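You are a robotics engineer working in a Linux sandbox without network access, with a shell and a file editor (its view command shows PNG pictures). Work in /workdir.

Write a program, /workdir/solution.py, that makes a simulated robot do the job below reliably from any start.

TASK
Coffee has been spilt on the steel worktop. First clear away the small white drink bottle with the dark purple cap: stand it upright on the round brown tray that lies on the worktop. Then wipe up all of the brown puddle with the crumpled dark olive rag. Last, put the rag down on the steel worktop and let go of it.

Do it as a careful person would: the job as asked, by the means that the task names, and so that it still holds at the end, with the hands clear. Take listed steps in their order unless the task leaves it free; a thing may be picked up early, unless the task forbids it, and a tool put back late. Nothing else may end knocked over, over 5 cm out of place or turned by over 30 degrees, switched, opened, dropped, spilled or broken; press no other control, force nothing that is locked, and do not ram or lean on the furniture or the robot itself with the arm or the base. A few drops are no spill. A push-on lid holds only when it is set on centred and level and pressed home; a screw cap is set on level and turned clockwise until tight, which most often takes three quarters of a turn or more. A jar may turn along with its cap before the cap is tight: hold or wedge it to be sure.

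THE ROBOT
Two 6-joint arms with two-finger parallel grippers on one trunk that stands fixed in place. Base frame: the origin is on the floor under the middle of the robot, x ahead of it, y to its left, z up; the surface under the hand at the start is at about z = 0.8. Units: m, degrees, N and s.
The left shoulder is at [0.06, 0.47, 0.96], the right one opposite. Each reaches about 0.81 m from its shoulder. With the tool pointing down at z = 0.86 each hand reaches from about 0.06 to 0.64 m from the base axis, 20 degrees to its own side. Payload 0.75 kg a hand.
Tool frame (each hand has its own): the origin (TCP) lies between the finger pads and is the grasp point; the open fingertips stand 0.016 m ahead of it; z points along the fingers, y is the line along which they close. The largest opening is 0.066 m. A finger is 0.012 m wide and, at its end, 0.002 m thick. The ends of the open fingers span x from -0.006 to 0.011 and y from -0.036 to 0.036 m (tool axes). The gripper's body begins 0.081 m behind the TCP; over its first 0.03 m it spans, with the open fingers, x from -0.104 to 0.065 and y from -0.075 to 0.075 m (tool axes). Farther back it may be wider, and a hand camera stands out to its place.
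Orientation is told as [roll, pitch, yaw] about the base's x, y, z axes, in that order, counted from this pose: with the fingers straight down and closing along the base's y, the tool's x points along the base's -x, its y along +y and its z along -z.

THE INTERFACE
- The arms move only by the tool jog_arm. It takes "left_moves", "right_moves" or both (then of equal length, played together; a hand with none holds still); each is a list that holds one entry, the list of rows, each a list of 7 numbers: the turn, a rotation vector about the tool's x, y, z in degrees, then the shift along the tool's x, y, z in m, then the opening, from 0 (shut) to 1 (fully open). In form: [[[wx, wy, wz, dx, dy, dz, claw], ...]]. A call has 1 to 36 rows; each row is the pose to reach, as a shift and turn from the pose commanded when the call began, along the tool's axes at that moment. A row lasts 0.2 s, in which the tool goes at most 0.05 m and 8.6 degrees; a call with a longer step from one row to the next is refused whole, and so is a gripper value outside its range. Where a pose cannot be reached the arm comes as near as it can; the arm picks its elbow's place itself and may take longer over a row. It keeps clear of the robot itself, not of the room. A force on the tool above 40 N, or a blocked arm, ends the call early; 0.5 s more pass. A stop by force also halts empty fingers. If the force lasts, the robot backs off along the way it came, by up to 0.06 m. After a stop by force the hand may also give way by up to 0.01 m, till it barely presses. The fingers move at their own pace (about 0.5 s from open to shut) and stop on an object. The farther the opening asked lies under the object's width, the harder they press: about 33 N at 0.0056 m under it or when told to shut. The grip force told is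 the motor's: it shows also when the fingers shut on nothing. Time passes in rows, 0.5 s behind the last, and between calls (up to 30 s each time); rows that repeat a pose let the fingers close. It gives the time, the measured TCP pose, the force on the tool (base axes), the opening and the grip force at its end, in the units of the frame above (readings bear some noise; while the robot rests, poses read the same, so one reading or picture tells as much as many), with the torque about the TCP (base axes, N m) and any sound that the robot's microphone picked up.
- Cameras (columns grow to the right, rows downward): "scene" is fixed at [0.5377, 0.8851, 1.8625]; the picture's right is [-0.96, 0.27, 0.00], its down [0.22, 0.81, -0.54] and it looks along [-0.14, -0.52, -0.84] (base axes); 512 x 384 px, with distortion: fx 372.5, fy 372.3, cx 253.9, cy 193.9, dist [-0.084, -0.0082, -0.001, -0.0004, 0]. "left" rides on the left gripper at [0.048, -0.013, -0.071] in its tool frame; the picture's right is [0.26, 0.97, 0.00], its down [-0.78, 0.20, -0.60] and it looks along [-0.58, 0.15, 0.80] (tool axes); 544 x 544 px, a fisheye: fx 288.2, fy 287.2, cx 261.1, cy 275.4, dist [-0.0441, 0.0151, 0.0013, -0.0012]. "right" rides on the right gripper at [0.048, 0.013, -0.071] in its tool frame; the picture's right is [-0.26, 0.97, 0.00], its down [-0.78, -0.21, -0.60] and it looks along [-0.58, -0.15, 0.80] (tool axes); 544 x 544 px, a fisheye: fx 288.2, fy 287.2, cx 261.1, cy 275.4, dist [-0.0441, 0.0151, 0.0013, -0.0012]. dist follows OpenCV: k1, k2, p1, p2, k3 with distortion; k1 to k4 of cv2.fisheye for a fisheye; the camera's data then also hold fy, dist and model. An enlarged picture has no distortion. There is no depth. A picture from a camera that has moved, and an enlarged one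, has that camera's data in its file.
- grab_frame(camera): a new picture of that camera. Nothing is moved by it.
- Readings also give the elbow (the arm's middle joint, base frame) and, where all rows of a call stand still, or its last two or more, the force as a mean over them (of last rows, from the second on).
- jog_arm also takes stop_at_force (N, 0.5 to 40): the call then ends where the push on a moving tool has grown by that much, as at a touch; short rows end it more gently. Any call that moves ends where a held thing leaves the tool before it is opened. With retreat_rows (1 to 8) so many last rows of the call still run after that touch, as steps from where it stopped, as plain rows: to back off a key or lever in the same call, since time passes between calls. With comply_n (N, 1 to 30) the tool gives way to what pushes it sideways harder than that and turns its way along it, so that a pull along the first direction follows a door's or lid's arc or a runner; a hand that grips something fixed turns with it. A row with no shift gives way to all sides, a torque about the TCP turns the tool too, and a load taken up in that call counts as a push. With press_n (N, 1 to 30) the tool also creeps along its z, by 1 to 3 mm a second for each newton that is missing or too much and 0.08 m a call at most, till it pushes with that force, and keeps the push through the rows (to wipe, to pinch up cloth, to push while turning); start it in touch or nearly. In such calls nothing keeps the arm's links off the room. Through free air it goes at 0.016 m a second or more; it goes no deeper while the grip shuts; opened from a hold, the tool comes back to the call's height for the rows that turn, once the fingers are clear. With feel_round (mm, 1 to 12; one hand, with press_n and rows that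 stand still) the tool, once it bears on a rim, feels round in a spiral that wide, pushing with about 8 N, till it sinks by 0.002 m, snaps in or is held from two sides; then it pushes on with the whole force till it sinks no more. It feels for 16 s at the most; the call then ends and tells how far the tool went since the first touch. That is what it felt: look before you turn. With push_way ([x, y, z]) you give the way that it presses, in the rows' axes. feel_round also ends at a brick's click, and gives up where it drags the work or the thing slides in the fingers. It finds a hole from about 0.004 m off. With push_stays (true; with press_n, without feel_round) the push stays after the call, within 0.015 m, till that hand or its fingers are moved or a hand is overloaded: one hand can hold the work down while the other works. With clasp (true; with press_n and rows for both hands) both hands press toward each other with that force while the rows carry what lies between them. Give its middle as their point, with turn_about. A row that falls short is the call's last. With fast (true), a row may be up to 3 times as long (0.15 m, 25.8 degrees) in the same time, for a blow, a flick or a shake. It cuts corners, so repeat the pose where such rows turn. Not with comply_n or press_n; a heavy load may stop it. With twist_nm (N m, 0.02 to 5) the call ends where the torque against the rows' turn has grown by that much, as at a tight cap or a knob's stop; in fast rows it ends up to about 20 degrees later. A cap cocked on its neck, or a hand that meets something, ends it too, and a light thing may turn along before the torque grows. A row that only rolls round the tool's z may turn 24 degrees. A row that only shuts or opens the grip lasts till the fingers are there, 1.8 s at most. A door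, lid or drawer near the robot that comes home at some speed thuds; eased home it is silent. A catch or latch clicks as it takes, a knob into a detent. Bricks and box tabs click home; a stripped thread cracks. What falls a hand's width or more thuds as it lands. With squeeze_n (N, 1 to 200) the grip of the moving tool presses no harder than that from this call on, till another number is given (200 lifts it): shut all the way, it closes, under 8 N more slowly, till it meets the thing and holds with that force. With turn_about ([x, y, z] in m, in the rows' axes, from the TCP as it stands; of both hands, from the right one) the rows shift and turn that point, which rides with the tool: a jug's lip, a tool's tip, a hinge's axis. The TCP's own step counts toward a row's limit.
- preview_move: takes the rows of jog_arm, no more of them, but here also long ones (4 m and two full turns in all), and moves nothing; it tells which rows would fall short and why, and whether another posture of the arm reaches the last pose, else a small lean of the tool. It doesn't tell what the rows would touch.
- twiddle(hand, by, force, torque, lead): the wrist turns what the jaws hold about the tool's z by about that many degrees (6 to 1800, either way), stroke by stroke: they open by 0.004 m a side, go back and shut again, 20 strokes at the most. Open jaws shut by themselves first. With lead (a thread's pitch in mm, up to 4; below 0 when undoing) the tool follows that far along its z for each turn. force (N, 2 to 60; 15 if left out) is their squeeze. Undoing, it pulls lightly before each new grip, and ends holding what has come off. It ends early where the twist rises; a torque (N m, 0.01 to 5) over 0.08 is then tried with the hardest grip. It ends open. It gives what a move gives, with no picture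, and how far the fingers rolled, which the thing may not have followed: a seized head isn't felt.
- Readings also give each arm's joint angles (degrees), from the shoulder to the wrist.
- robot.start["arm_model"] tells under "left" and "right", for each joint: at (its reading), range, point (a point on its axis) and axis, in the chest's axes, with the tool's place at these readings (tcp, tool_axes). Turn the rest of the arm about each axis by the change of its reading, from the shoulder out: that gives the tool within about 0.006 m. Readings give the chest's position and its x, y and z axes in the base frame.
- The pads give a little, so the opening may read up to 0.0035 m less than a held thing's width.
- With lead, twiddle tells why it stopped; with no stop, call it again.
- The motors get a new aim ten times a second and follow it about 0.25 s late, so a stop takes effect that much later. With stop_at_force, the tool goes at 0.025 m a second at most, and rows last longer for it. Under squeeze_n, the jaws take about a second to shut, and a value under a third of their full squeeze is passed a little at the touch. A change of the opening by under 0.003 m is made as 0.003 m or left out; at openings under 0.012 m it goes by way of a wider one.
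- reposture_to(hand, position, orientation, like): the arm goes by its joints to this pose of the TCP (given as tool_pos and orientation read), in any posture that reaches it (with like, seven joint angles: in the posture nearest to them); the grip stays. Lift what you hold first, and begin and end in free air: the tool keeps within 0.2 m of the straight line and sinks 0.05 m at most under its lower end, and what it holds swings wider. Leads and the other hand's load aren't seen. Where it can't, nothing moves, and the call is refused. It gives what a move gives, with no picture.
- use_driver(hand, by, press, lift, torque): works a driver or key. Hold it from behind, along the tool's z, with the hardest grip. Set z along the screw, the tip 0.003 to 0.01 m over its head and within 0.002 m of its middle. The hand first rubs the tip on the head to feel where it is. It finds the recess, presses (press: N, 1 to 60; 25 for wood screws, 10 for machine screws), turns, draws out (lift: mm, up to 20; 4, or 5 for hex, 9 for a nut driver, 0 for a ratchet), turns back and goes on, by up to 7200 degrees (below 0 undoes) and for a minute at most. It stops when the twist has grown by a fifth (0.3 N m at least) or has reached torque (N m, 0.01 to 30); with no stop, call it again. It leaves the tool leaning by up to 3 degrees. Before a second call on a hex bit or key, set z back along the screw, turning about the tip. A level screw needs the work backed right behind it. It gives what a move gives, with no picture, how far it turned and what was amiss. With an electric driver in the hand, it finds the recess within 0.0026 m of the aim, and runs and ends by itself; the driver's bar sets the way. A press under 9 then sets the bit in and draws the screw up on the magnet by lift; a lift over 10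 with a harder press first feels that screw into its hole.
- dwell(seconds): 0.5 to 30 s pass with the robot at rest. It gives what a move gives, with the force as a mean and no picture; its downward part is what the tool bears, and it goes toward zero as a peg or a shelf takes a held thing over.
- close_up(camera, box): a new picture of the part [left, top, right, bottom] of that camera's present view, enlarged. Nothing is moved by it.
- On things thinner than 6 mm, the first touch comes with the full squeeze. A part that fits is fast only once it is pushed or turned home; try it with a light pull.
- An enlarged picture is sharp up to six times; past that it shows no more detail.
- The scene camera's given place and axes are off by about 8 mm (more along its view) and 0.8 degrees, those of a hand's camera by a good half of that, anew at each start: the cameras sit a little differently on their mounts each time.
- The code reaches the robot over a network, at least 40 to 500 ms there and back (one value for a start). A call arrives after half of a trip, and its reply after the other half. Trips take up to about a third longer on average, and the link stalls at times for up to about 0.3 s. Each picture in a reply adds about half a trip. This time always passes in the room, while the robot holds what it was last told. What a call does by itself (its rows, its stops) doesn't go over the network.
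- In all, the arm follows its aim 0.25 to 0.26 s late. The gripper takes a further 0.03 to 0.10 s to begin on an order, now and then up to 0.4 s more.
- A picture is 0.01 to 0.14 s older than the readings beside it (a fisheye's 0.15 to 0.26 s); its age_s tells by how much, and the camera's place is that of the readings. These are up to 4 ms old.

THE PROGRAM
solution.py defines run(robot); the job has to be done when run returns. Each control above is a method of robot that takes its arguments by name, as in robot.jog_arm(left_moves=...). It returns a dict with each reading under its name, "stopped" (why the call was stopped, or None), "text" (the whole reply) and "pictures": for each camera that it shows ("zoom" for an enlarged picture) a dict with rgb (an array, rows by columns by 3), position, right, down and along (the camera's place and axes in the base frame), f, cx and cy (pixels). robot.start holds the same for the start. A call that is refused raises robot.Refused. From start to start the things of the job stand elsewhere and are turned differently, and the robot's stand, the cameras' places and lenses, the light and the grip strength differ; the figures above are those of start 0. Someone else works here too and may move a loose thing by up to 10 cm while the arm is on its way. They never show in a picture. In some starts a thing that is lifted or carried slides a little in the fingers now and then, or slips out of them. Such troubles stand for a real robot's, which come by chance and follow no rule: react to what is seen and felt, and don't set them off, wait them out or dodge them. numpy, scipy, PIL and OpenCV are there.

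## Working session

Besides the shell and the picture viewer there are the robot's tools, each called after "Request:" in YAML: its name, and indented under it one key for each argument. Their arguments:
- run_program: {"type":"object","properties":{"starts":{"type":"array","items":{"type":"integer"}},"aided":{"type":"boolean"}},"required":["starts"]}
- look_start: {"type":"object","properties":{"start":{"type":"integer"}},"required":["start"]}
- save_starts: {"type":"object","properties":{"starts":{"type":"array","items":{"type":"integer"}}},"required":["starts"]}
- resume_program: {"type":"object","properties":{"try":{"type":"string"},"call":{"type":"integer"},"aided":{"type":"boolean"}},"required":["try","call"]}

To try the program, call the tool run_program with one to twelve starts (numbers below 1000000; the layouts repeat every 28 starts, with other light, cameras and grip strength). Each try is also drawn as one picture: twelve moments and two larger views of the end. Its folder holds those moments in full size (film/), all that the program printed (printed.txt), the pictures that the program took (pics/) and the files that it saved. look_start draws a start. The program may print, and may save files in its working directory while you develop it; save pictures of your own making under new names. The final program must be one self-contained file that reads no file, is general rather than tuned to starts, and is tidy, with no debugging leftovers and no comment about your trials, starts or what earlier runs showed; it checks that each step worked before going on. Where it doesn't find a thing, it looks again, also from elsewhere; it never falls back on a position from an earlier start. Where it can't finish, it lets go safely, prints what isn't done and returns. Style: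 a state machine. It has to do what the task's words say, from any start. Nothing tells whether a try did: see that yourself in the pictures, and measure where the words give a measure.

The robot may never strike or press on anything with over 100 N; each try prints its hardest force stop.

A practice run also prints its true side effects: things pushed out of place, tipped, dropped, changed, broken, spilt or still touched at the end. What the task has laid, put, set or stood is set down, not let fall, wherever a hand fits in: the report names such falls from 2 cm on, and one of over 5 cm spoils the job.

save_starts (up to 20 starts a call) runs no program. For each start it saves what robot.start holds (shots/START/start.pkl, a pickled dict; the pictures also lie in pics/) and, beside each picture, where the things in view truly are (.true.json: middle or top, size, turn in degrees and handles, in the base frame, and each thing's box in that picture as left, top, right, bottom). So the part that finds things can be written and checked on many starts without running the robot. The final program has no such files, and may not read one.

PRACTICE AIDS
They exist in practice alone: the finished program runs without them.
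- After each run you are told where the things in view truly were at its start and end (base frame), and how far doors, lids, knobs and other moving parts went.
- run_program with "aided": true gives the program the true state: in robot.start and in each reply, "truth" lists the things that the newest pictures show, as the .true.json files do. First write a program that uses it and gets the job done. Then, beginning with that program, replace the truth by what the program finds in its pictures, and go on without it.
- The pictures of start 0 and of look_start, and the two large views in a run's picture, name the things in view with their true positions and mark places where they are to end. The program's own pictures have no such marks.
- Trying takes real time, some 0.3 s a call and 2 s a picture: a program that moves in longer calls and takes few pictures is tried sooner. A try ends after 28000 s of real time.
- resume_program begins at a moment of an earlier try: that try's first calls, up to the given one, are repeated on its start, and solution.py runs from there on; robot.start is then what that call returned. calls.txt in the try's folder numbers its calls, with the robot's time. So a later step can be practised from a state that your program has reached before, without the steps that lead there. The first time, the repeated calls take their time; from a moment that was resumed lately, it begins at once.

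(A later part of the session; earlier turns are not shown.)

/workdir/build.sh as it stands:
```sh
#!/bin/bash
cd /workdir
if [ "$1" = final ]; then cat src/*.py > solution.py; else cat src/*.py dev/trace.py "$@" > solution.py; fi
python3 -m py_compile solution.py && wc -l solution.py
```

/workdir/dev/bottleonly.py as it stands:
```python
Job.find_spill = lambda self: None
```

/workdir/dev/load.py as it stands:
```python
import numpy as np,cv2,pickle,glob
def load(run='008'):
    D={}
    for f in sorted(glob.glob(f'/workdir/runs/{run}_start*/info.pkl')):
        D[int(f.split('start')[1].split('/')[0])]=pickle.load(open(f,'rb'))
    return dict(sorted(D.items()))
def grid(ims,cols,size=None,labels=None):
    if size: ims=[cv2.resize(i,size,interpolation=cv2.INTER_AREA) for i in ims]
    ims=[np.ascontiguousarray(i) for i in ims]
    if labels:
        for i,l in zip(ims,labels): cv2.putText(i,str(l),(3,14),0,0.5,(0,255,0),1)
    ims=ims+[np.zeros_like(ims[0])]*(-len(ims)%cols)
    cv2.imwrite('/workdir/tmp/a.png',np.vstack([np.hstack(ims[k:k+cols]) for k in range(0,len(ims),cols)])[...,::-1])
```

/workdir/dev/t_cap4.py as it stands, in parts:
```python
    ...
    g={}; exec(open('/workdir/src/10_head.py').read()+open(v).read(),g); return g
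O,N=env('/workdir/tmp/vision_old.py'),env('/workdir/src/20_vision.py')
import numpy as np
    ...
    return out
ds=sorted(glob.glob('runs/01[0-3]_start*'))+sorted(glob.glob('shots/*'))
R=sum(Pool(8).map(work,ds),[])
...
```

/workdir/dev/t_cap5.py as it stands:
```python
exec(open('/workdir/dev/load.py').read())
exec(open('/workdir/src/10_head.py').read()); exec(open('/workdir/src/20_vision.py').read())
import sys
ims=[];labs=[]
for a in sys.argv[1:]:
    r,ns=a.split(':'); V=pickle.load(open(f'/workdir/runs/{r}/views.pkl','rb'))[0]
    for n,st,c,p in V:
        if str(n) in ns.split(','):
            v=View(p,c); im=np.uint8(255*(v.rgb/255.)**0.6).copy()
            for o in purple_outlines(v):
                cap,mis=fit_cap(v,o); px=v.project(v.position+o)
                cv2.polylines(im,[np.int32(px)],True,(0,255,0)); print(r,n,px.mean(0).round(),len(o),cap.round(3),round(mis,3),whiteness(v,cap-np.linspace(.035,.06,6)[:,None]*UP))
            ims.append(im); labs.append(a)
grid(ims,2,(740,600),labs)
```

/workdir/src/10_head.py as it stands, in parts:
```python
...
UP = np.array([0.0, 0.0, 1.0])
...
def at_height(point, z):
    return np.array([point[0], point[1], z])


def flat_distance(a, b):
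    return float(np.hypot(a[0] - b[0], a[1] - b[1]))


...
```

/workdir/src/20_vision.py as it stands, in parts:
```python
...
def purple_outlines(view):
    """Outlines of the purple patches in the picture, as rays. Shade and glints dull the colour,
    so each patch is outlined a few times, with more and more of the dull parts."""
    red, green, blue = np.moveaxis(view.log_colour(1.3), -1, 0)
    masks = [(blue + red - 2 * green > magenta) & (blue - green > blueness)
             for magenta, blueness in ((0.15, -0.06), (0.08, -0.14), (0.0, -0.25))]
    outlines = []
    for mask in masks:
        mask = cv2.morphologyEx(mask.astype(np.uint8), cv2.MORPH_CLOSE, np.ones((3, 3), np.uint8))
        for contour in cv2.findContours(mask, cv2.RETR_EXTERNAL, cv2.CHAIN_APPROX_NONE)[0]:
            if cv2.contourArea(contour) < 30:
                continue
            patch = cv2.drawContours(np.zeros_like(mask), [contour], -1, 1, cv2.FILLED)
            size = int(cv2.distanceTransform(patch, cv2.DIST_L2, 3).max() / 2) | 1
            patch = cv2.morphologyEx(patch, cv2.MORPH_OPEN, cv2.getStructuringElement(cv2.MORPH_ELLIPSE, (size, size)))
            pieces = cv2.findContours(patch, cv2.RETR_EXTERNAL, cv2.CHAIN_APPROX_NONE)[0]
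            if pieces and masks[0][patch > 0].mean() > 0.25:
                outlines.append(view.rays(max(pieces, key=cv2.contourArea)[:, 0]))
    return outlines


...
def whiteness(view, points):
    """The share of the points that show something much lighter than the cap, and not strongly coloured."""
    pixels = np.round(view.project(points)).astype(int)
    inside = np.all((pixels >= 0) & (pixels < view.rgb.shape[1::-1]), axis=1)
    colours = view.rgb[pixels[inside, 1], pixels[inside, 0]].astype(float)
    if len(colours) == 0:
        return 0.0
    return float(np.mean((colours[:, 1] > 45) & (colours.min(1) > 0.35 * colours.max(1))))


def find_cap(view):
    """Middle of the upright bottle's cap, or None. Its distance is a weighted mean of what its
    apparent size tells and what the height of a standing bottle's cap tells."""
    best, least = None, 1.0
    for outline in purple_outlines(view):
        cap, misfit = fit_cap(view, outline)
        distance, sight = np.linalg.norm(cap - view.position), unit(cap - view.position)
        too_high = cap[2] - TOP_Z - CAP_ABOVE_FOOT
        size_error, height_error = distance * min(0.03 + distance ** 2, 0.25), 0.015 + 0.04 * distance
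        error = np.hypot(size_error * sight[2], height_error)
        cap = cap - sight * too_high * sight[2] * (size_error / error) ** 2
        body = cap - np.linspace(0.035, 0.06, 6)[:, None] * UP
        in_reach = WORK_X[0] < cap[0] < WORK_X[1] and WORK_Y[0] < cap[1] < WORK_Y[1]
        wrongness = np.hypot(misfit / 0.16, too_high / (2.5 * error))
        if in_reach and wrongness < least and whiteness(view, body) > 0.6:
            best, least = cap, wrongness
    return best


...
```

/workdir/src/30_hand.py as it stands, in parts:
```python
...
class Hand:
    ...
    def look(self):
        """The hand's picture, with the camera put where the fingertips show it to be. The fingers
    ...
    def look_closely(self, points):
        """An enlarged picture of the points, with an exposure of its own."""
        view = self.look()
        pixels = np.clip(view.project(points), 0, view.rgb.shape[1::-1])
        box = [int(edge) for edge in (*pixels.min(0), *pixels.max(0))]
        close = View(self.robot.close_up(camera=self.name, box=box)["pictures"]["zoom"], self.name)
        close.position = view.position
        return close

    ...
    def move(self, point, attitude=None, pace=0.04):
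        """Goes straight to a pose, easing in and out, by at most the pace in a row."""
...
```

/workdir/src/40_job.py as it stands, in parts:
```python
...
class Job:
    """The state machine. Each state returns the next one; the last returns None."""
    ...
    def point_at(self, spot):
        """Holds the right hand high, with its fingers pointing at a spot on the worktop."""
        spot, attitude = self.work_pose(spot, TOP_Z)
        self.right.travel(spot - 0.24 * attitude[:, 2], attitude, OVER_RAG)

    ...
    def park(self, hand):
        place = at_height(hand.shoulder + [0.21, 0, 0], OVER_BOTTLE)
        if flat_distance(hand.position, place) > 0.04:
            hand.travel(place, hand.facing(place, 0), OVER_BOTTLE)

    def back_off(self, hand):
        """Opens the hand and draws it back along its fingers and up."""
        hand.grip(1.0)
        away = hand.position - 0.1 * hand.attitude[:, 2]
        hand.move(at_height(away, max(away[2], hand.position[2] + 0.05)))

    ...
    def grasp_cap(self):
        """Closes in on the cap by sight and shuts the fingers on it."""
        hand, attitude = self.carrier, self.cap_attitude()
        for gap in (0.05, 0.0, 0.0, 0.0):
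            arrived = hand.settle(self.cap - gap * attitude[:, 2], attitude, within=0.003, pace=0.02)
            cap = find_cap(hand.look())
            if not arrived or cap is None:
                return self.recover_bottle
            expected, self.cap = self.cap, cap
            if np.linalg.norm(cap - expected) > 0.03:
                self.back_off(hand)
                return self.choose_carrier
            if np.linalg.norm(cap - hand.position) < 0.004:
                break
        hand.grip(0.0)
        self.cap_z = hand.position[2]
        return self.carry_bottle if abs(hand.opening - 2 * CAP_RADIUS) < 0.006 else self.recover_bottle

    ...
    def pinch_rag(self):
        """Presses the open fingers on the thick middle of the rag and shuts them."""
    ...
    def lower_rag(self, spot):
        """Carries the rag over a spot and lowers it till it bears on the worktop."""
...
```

Request:
resume_program:
  try: "014_start9"
  call: 11

```text
start 9: the program ran to its end; ended at 21 s after 3 calls; force stops 0; side effects: none; picture: runs/015_start9/film.png
truly, at the start (base frame, m): yoghurt drink bottle middle [0.407, -0.045, 0.893], turned 5.0 degrees; serving tray middle [0.48, 0.18, 0.812], turned -90.0 degrees; wiping rag middle [0.528, -0.125, 0.814], its own corners [[0.463, -0.073, 0.802], [0.552, -0.043, 0.802], [0.533, -0.035, 0.804], [0.459, -0.235, 0.811]], 31% lying open; steel worktop top [0.5, 0.2, 0.8], turned -90.0 degrees; bottle cap middle [0.407, -0.045, 0.98], turned 5.0 degrees; scale power key middle [0.44, -0.412, 0.823], slid to -0.0 (shut 0.0, open 0.002); saucer middle [0.52, 0.439, 0.81], turned -90.0 degrees
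truly, at the end (base frame, m): yoghurt drink bottle middle [0.407, -0.045, 0.893], turned 5.0 degrees; serving tray middle [0.48, 0.18, 0.812], turned -90.0 degrees; wiping rag middle [0.528, -0.125, 0.814], its own corners [[0.463, -0.073, 0.802], [0.552, -0.043, 0.802], [0.533, -0.035, 0.804], [0.459, -0.235, 0.811]], 31% lying open; steel worktop top [0.5, 0.2, 0.8], turned -90.0 degrees; bottle cap middle [0.407, -0.045, 0.98], turned 5.0 degrees; bar spoon middle [0.736, -0.175, 0.959], turned 132.0 degrees; ribbed glass middle [0.673, -0.233, 0.836], turned -90.0 degrees; coffee cup middle [0.311, 0.713, 0.834], turned -178.0 degrees; steel muddler middle [0.719, -0.204, 0.883], turned -90.0 degrees; bar spoon middle [0.772, -0.106, 0.958], turned -8.0 degrees; coffee cup middle [0.508, 0.578, 0.834], turned -117.0 degrees; bottle cap middle [0.686, -0.303, 0.949], turned -110.0 degrees; long muddler middle [0.772, -0.179, 0.977], turned -90.0 degrees; saucer middle [0.52, 0.439, 0.81], turned -90.0 degrees; mixing glass middle [0.766, -0.148, 0.858], turned -90.0 degrees; squeeze bottle middle [0.686, -0.303, 0.869], turned -110.0 degrees
truly, parts that move: scale power key slides from 0 (shut) to 2 (open) mm: -0 at the start, -0 to -0 on the way, -0 at the end; scale tare key slides from 0 (shut) to 2 (open) mm: -0 at the start, -0 to -0 on the way, -0 at the end
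```

```bash
cd /workdir && python3 dev/t_cap5.py 015_start9:1,2,3 | awk '$5>200 || $6>200'; python3 - <<'EOF'
import pickle,numpy as np
for n,st,c,p in pickle.load(open('/workdir/runs/015_start9/views.pkl','rb'))[0]:
    h,w=p['rgb'].shape[:2]; print(p['rgb'].shape,np.median(p['rgb'][h//2-15:h//2+5,w//2-20:w//2+20].reshape(-1,3),0))
EOF
```

```text
015_start9 1 [231. 266.] 71 [0.847 0.257 0.97 ] 0.147 0.0
015_start9 1 [240. 252.] 30 [1.172 0.542 0.915] 0.247 0.0
015_start9 1 [222. 254.] 378 [ 0.432 -0.043  0.977] 0.251 0.8333333333333334
015_start9 1 [466. 353.] 69 [0.443 0.527 1.271] 0.219 0.0
015_start9 1 [315. 231.] 89 [0.733 0.421 0.932] 0.346 0.16666666666666666
015_start9 1 [241. 265.] 371 [ 0.428 -0.045  0.979] 0.09 0.6666666666666666
015_start9 1 [250. 266.] 406 [ 0.418 -0.049  0.98 ] 0.067 0.0
015_start9 2 [263. 350.] 36 [1.905 1.356 1.241] 0.329 0.0
015_start9 2 [230. 366.] 176 [0.7   0.184 1.045] 0.137 0.0
015_start9 2 [206. 343.] 39 [1.751 0.967 1.134] 0.241 0.0
015_start9 2 [191. 341.] 32 [2.192 1.226 1.15 ] 0.321 0.0
015_start9 2 [252. 331.] 39 [1.503 0.956 1.109] 0.195 0.0
015_start9 2 [229. 331.] 42 [1.707 1.046 1.111] 0.283 0.0
015_start9 2 [362. 326.] 73 [0.975 0.753 1.102] 0.484 0.0
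015_start9 2 [285. 313.] 40 [1.65  1.259 1.099] 0.433 0.0
015_start9 2 [269. 286.] 48 [1.28  0.834 0.993] 0.289 0.0
015_start9 2 [132. 342.] 433 [0.539 0.007 0.993] 0.269 0.0
015_start9 2 [173. 284.] 59 [1.49  0.705 0.932] 0.355 0.0
015_start9 2 [336. 282.] 99 [0.924 0.639 1.005] 0.405 0.0
015_start9 2 [286. 280.] 154 [0.829 0.41  0.984] 0.282 0.0
015_start9 2 [200. 280.] 125 [0.876 0.307 0.959] 0.38 0.0
015_start9 2 [ 96. 265.] 41 [2.387 0.982 0.754] 0.363 0.0
015_start9 2 [348. 252.] 125 [0.821 0.549 0.96 ] 0.298 0.0
015_start9 2 [ 97. 230.] 28 [2.648 1.16  0.562] 0.312 0.16666666666666666
015_start9 2 [334. 213.] 39 [1.399 1.323 0.807] 0.172 0.0
015_start9 2 [145. 230.] 193 [0.662 0.103 0.927] 0.194 0.8333333333333334
015_start9 2 [324. 202.] 53 [1.216 1.038 0.805] 0.12 0.0
015_start9 2 [232. 224.] 386 [0.53  0.064 0.951] 0.119 1.0
015_start9 2 [360. 320.] 113 [0.767 0.468 1.055] 0.469 0.0
015_start9 2 [213. 283.] 790 [ 0.418 -0.049  0.98 ] 0.097 0.3333333333333333
015_start9 2 [223. 288.] 799 [ 0.413 -0.051  0.981] 0.052 1.0
015_start9 3 [314. 392.] 33 [2.659 2.312 1.442] 0.254 0.0
015_start9 3 [276. 398.] 149 [0.962 0.488 1.096] 0.33 0.0
015_start9 3 [312. 373.] 56 [1.707 1.319 1.207] 0.374 0.0
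015_start9 3 [263. 363.] 29 [2.657 2.075 1.274] 0.203 0.0
015_start9 3 [149. 363.] 32 [3.059 1.862 1.196] 0.321 0.0
015_start9 3 [373. 363.] 50 [1.994 1.884 1.287] 0.238 0.0
015_start9 3 [430. 366.] 60 [1.463 1.424 1.236] 0.376 0.0
015_start9 3 [227. 345.] 53 [2.035 1.374 1.12 ] 0.161 0.0
015_start9 3 [308. 340.] 37 [2.678 2.36  1.246] 0.087 0.0
015_start9 3 [266. 343.] 38 [2.358 1.825 1.179] 0.401 0.0
015_start9 3 [228. 334.] 26 [3.21  2.425 1.174] 0.221 0.0
015_start9 3 [187. 332.] 35 [2.865 1.924 1.105] 0.264 0.0
015_start9 3 [168. 331.] 84 [1.619 0.876 1.032] 0.313 0.0
015_start9 3 [333. 321.] 24 [3.588 3.55  1.284] 0.39 0.0
015_start9 3 [425. 323.] 60 [1.599 1.626 1.164] 0.419 0.0
015_start9 3 [226. 317.] 42 [2.478 1.783 1.068] 0.263 0.0
015_start9 3 [146. 332.] 146 [1.174 0.496 1.009] 0.408 0.0
015_start9 3 [ 98. 308.] 45 [2.417 1.267 0.958] 0.319 0.0
015_start9 3 [311. 317.] 102 [1.351 0.971 1.058] 0.426 0.0
015_start9 3 [325. 301.] 26 [3.158 3.038 1.136] 0.292 0.0
015_start9 3 [ 38. 302.] 31 [3.323 1.602 0.872] 0.348 0.0
015_start9 3 [211. 293.] 39 [2.5   1.762 0.983] 0.138 0.0
015_start9 3 [167. 297.] 54 [2.227 1.367 0.964] 0.399 0.0
015_start9 3 [145. 298.] 71 [1.803 0.977 0.963] 0.346 0.0
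015_start9 3 [236. 293.] 38 [2.401 1.781 0.998] 0.441 0.0
015_start9 3 [397. 289.] 35 [2.197 2.34  1.107] 0.262 0.0
015_start9 3 [126. 289.] 31 [3.278 1.993 0.889] 0.466 0.0
015_start9 3 [221. 282.] 57 [2.075 1.436 0.959] 0.266 0.0
015_start9 3 [201. 282.] 50 [2.159 1.44  0.945] 0.191 0.0
015_start9 3 [ 45. 368.] 691 [0.562 0.016 0.991] 0.264 0.0
015_start9 3 [154. 274.] 66 [1.845 1.046 0.912] 0.359 0.0
015_start9 3 [144. 266.] 32 [3.232 2.071 0.811] 0.265 0.0
015_start9 3 [ 59. 270.] 79 [1.659 0.7   0.885] 0.325 0.0
015_start9 3 [170. 269.] 89 [1.604 0.904 0.92 ] 0.402 0.0
015_start9 3 [ 37. 263.] 96 [1.55  0.599 0.875] 0.467 0.0
015_start9 3 [313. 262.] 184 [0.974 0.586 0.972] 0.311 0.0
015_start9 3 [178. 249.] 55 [1.926 1.193 0.865] 0.374 0.0
015_start9 3 [114. 259.] 154 [1.307 0.568 0.911] 0.368 0.0
015_start9 3 [300. 243.] 24 [3.333 3.142 0.828] 0.207 0.0
015_start9 3 [201. 263.] 77 [1.614 0.982 0.921] 0.286 0.0
015_start9 3 [317. 233.] 27 [2.614 2.472 0.842] 0.396 0.0
015_start9 3 [381. 214.] 42 [1.993 2.067 0.859] 0.196 0.0
015_start9 3 [387. 241.] 133 [0.96  0.703 0.965] 0.359 0.0
015_start9 3 [414. 192.] 33 [2.255 2.642 0.776] 0.243 0.0
015_start9 3 [350. 186.] 50 [2.107 2.087 0.742] 0.369 0.0
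015_start9 3 [376. 172.] 20 [3.529 4.137 0.486] 0.293 0.0
015_start9 3 [412. 157.] 24 [2.922 3.643 0.526] 0.346 0.0
015_start9 3 [381. 145.] 35 [2.374 2.668 0.565] 0.164 0.0
015_start9 3 [341. 156.] 226 [0.848 0.517 0.883] 0.278 0.5
015_start9 3 [227. 178.] 636 [0.51  0.044 0.955] 0.182 1.0
015_start9 3 [384. 329.] 109 [1.228 1.003 1.097] 0.297 0.0
015_start9 3 [426. 348.] 178 [0.762 0.459 1.06 ] 0.421 0.0
015_start9 3 [409. 162.] 74 [1.558 1.646 0.778] 0.307 0.3333333333333333
015_start9 3 [152. 288.] 1123 [ 0.427 -0.046  0.979] 0.131 0.0
015_start9 3 [207. 290.] 1304 [ 0.412 -0.051  0.981] 0.059 0.0
(544, 544, 3) [7. 5. 5.]
(544, 544, 3) [6. 4. 4.]
(544, 544, 3) [6. 5. 5.]
```

View /workdir/tmp/a.png

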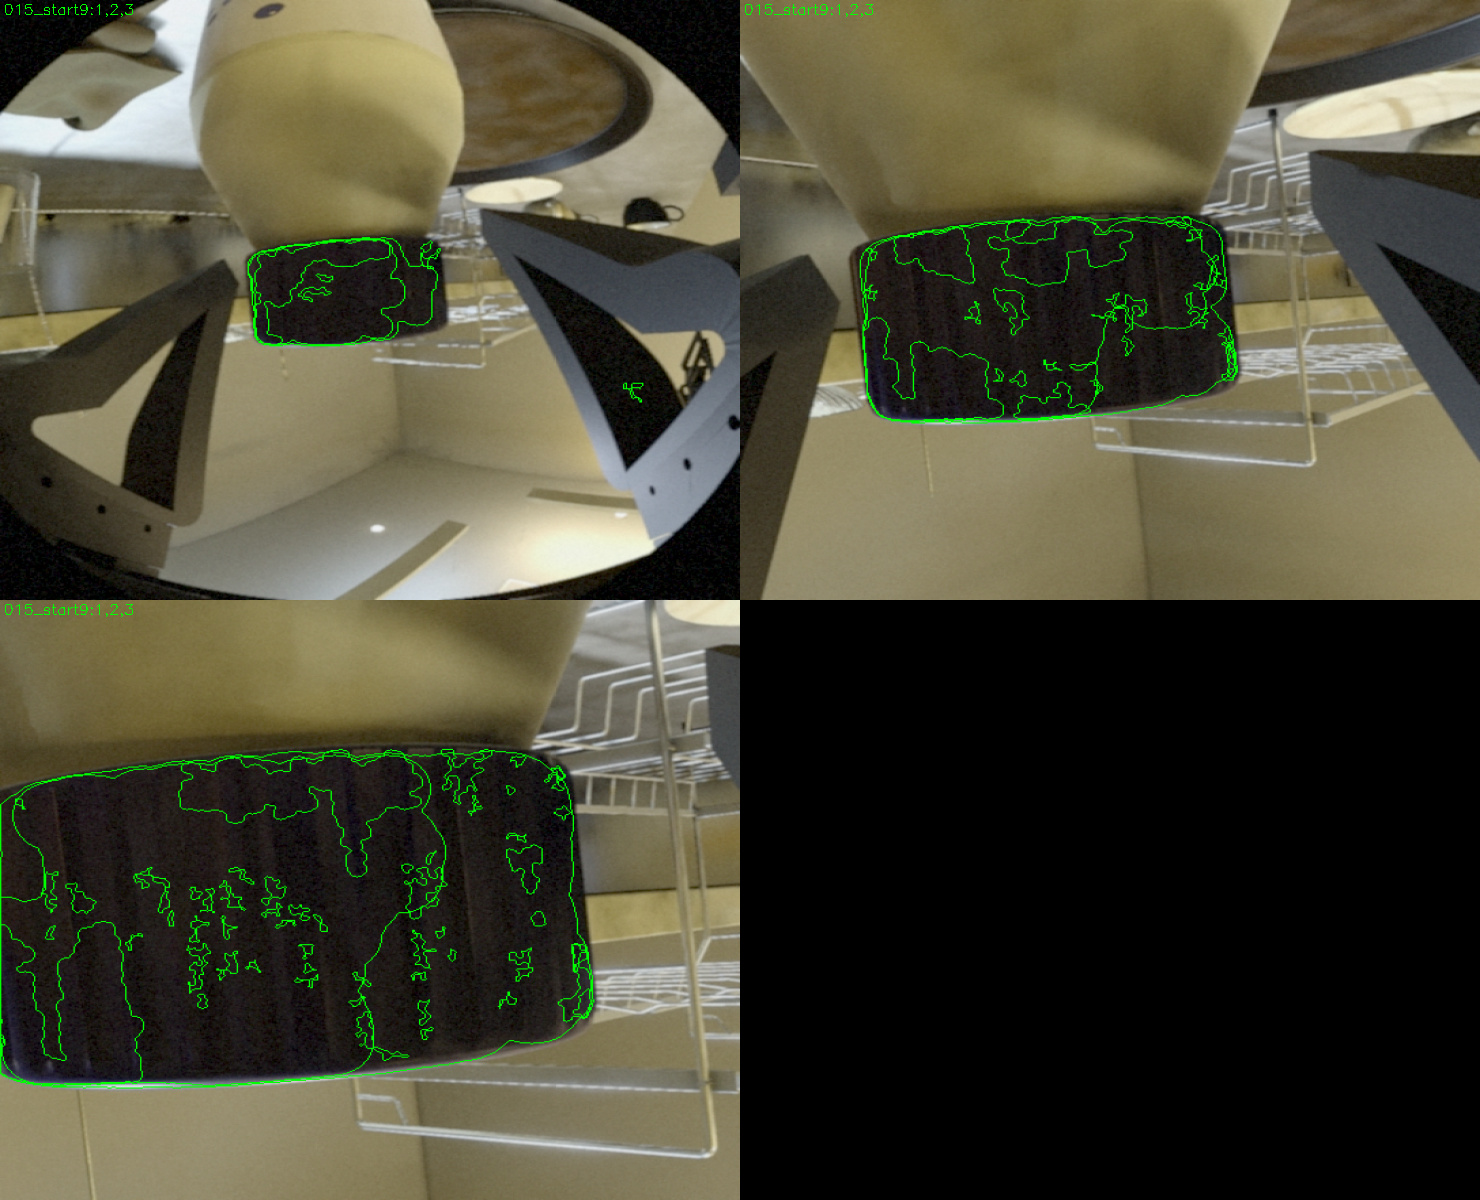

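```bash
cd /workdir && python3 - <<'EOF'
def sub(f,a,b):
    s=open(f).read(); assert s.count(a)==1,(f,a,s.count(a)); open(f,'w').write(s.replace(a,b))
sub('src/20_vision.py','(colours[:, 1] > 45) & (colours.min(1) > 0.35 * colours.max(1))','(colours[:, 1] > 30) & (colours.min(1) > 0.2 * colours.max(1))')
sub('src/20_vision.py','masks[0][patch > 0].mean() > 0.25','masks[0][patch > 0].mean() > 0.1')
sub('src/20_vision.py','''        wrongness = np.hypot(misfit / 0.16, too_high / (2.5 * error))''','''        wrongness = np.hypot(misfit / (0.07 + 5 / len(outline)), too_high / (2.5 * error))''')
sub('src/30_hand.py','"""An enlarged picture of the points, with an exposure of its own."""','"""An enlarged picture of the points."""')
sub('src/40_job.py','''            cap = find_cap(hand.look())
            if not arrived or cap is None:
                return self.recover_bottle
            expected''','''            cap = find_cap(hand.look())
            if not arrived or (cap is None and gap > 0):
                return self.recover_bottle
            if cap is None:  # too deep in the hand's shadow; the opening will tell if it is there
                break
            expected''')
EOF
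sed -i "s/runs\/01\[0-3\]_start/runs\/01[0-4]_start/; s/\[:12\]/[:16]/; s/>0.004/>0.007/" dev/t_cap4.py; python3 dev/t_cap4.py
```

```text
time 0.6297941207885742 0.20872331941919103
start scene 40 old n37 med 16 max 51 | new n38 med 16 max 40 | diff med 4.5 max 15.7
start left 40 old n2 med 16 max 26 | new n1 med 17 max 17 | diff med 20.9 max 20.9
start right 40 old n16 med 14 max 31 | new n14 med 12 max 33 | diff med 7.6 max 20.1
find_bottle scene 61 old n60 med 22 max 52 | new n61 med 25 max 42 | diff med 5.4 max 36.4
find_bottle left 61 old n61 med 13 max 48 | new n61 med 15 max 32 | diff med 9.0 max 26.5
hover_by_cap left 31 old n31 med 10 max 34 | new n31 med 9 max 21 | diff med 7.1 max 26.2
hover_by_cap right 31 old n31 med 17 max 66 | new n31 med 14 max 24 | diff med 7.0 max 50.3
grasp_cap left 64 old n64 med 10 max 23 | new n64 med 10 max 21 | diff med 0.8 max 3.8
grasp_cap right 48 old n21 med 12 max 24 | new n38 med 14 max 38 | diff med 3.3 max 7.7
check_bottle scene 22 old n21 med 23 max 54 | new n22 med 21 max 64 | diff med 3.6 max 19.2
check_bottle left 27 old n27 med 10 max 22 | new n27 med 9 max 19 | diff med 2.3 max 6.0
check_bottle right 2 old n2 med 13 max 16 | new n2 med 12 max 15 | diff med 1.8 max 2.9
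('runs/011_start37', 35, 'check_bottle', 'scene') [0.464 0.081 0.98 ] [0.465 0.072 0.975] [0.469 0.135 0.985]
('runs/013_start16', 18, 'grasp_cap', 'right') None None [ 0.453 -0.073  0.98 ]
('runs/013_start16', 37, 'grasp_cap', 'right') None None [ 0.453 -0.073  0.98 ]
('runs/013_start16', 59, 'grasp_cap', 'right') None None [ 0.453 -0.073  0.98 ]
('runs/013_start43', 12, 'grasp_cap', 'right') [ 0.418 -0.118  0.989] [ 0.412 -0.122  0.987] [ 0.414 -0.124  0.98 ]
('runs/013_start9', 18, 'grasp_cap', 'right') None None [ 0.407 -0.045  0.98 ]
('runs/013_start9', 38, 'grasp_cap', 'right') None None [ 0.407 -0.045  0.98 ]
('runs/013_start9', 53, 'grasp_cap', 'right') None None [ 0.407 -0.045  0.98 ]
('runs/014_start16', 18, 'grasp_cap', 'right') None None [ 0.453 -0.073  0.98 ]
('runs/014_start16', 37, 'grasp_cap', 'right') None None [ 0.453 -0.073  0.98 ]
('runs/014_start16', 39, 'grasp_cap', 'right') None None [ 0.453 -0.073  0.98 ]
('runs/014_start9', 14, 'grasp_cap', 'right') None None [ 0.407 -0.045  0.98 ]
('shots/12', 0, 'start', 'left') [ 0.421 -0.065  0.98 ] None [ 0.415 -0.061  0.98 ]
('shots/16', 0, 'start', 'right') [ 0.453 -0.076  0.98 ] None [ 0.453 -0.073  0.98 ]
('shots/23', 0, 'start', 'right') [ 0.394 -0.086  0.963] None [ 0.395 -0.094  0.98 ]<string>:268: RuntimeWarning: divide by zero encountered in log
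```

```bash
cd /workdir && cat > dev/shuffle.py <<'EOF'
# dev: first displace bottle and rag by up to 10 cm with the robot itself, then do the job
_job_run = Job.run
SHUFFLE_RAG = True
def _shuffled(self):
    rng = np.random.default_rng(int(abs(self.left.position[0]) * 1e4))
    truth = {x["name"][:4]: np.array(x["centre"]) for x in self.robot.start["truth"] if "centre" in x}
    bottle, tray, rag = truth["yogh"], truth["serv"], truth["wipi"]
    edge = rag[0] - 0.308
    while True:
        a = rng.uniform(0, 2 * np.pi); to = bottle + 0.1 * np.array([np.cos(a), np.sin(a), 0])
        if flat_distance(to, tray) > 0.235 and flat_distance(to, rag) > 0.11 and to[0] > edge + 0.05: break
    print("bottle to", to.round(3))
    landing, check = Job.landing, Job.check_bottle
    Job.landing = lambda s, hand: to
    def stop(s): return None
    Job.check_bottle = stop
    _job_run(self)
    Job.landing, Job.check_bottle = landing, check
    if SHUFFLE_RAG:
        self.park(self.left)
        for _ in range(1000):
            a = rng.uniform(0, 2 * np.pi); t2 = rag + 0.1 * np.array([np.cos(a), np.sin(a), 0])
            if flat_distance(t2, tray) > 0.28 and flat_distance(t2, to) > 0.14 and t2[0] < rag[0] + 0.04 and t2[0] > rag[0] - 0.06: break
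        else: t2 = None
        if t2 is not None and flat_distance(to, rag) > 0.19:
            print("rag to", t2.round(3))
            self.rag, self.dry_side = rag[:2], UP
            self.right.move(at_height(self.right.position, 1.1)); self.point_at(rag)
            self.pinch_rag(); self.lower_rag(t2); self.back_off(self.right)
            self.rag = self.dry_side = None
    _job_run(self)
Job.run = _shuffled
EOF
sed -i 's/SHUFFLE_RAG = True/SHUFFLE_RAG = False/' dev/shuffle.py; ./build.sh dev/bottleonly.py dev/shuffle.py
```

```text
902 solution.py
```

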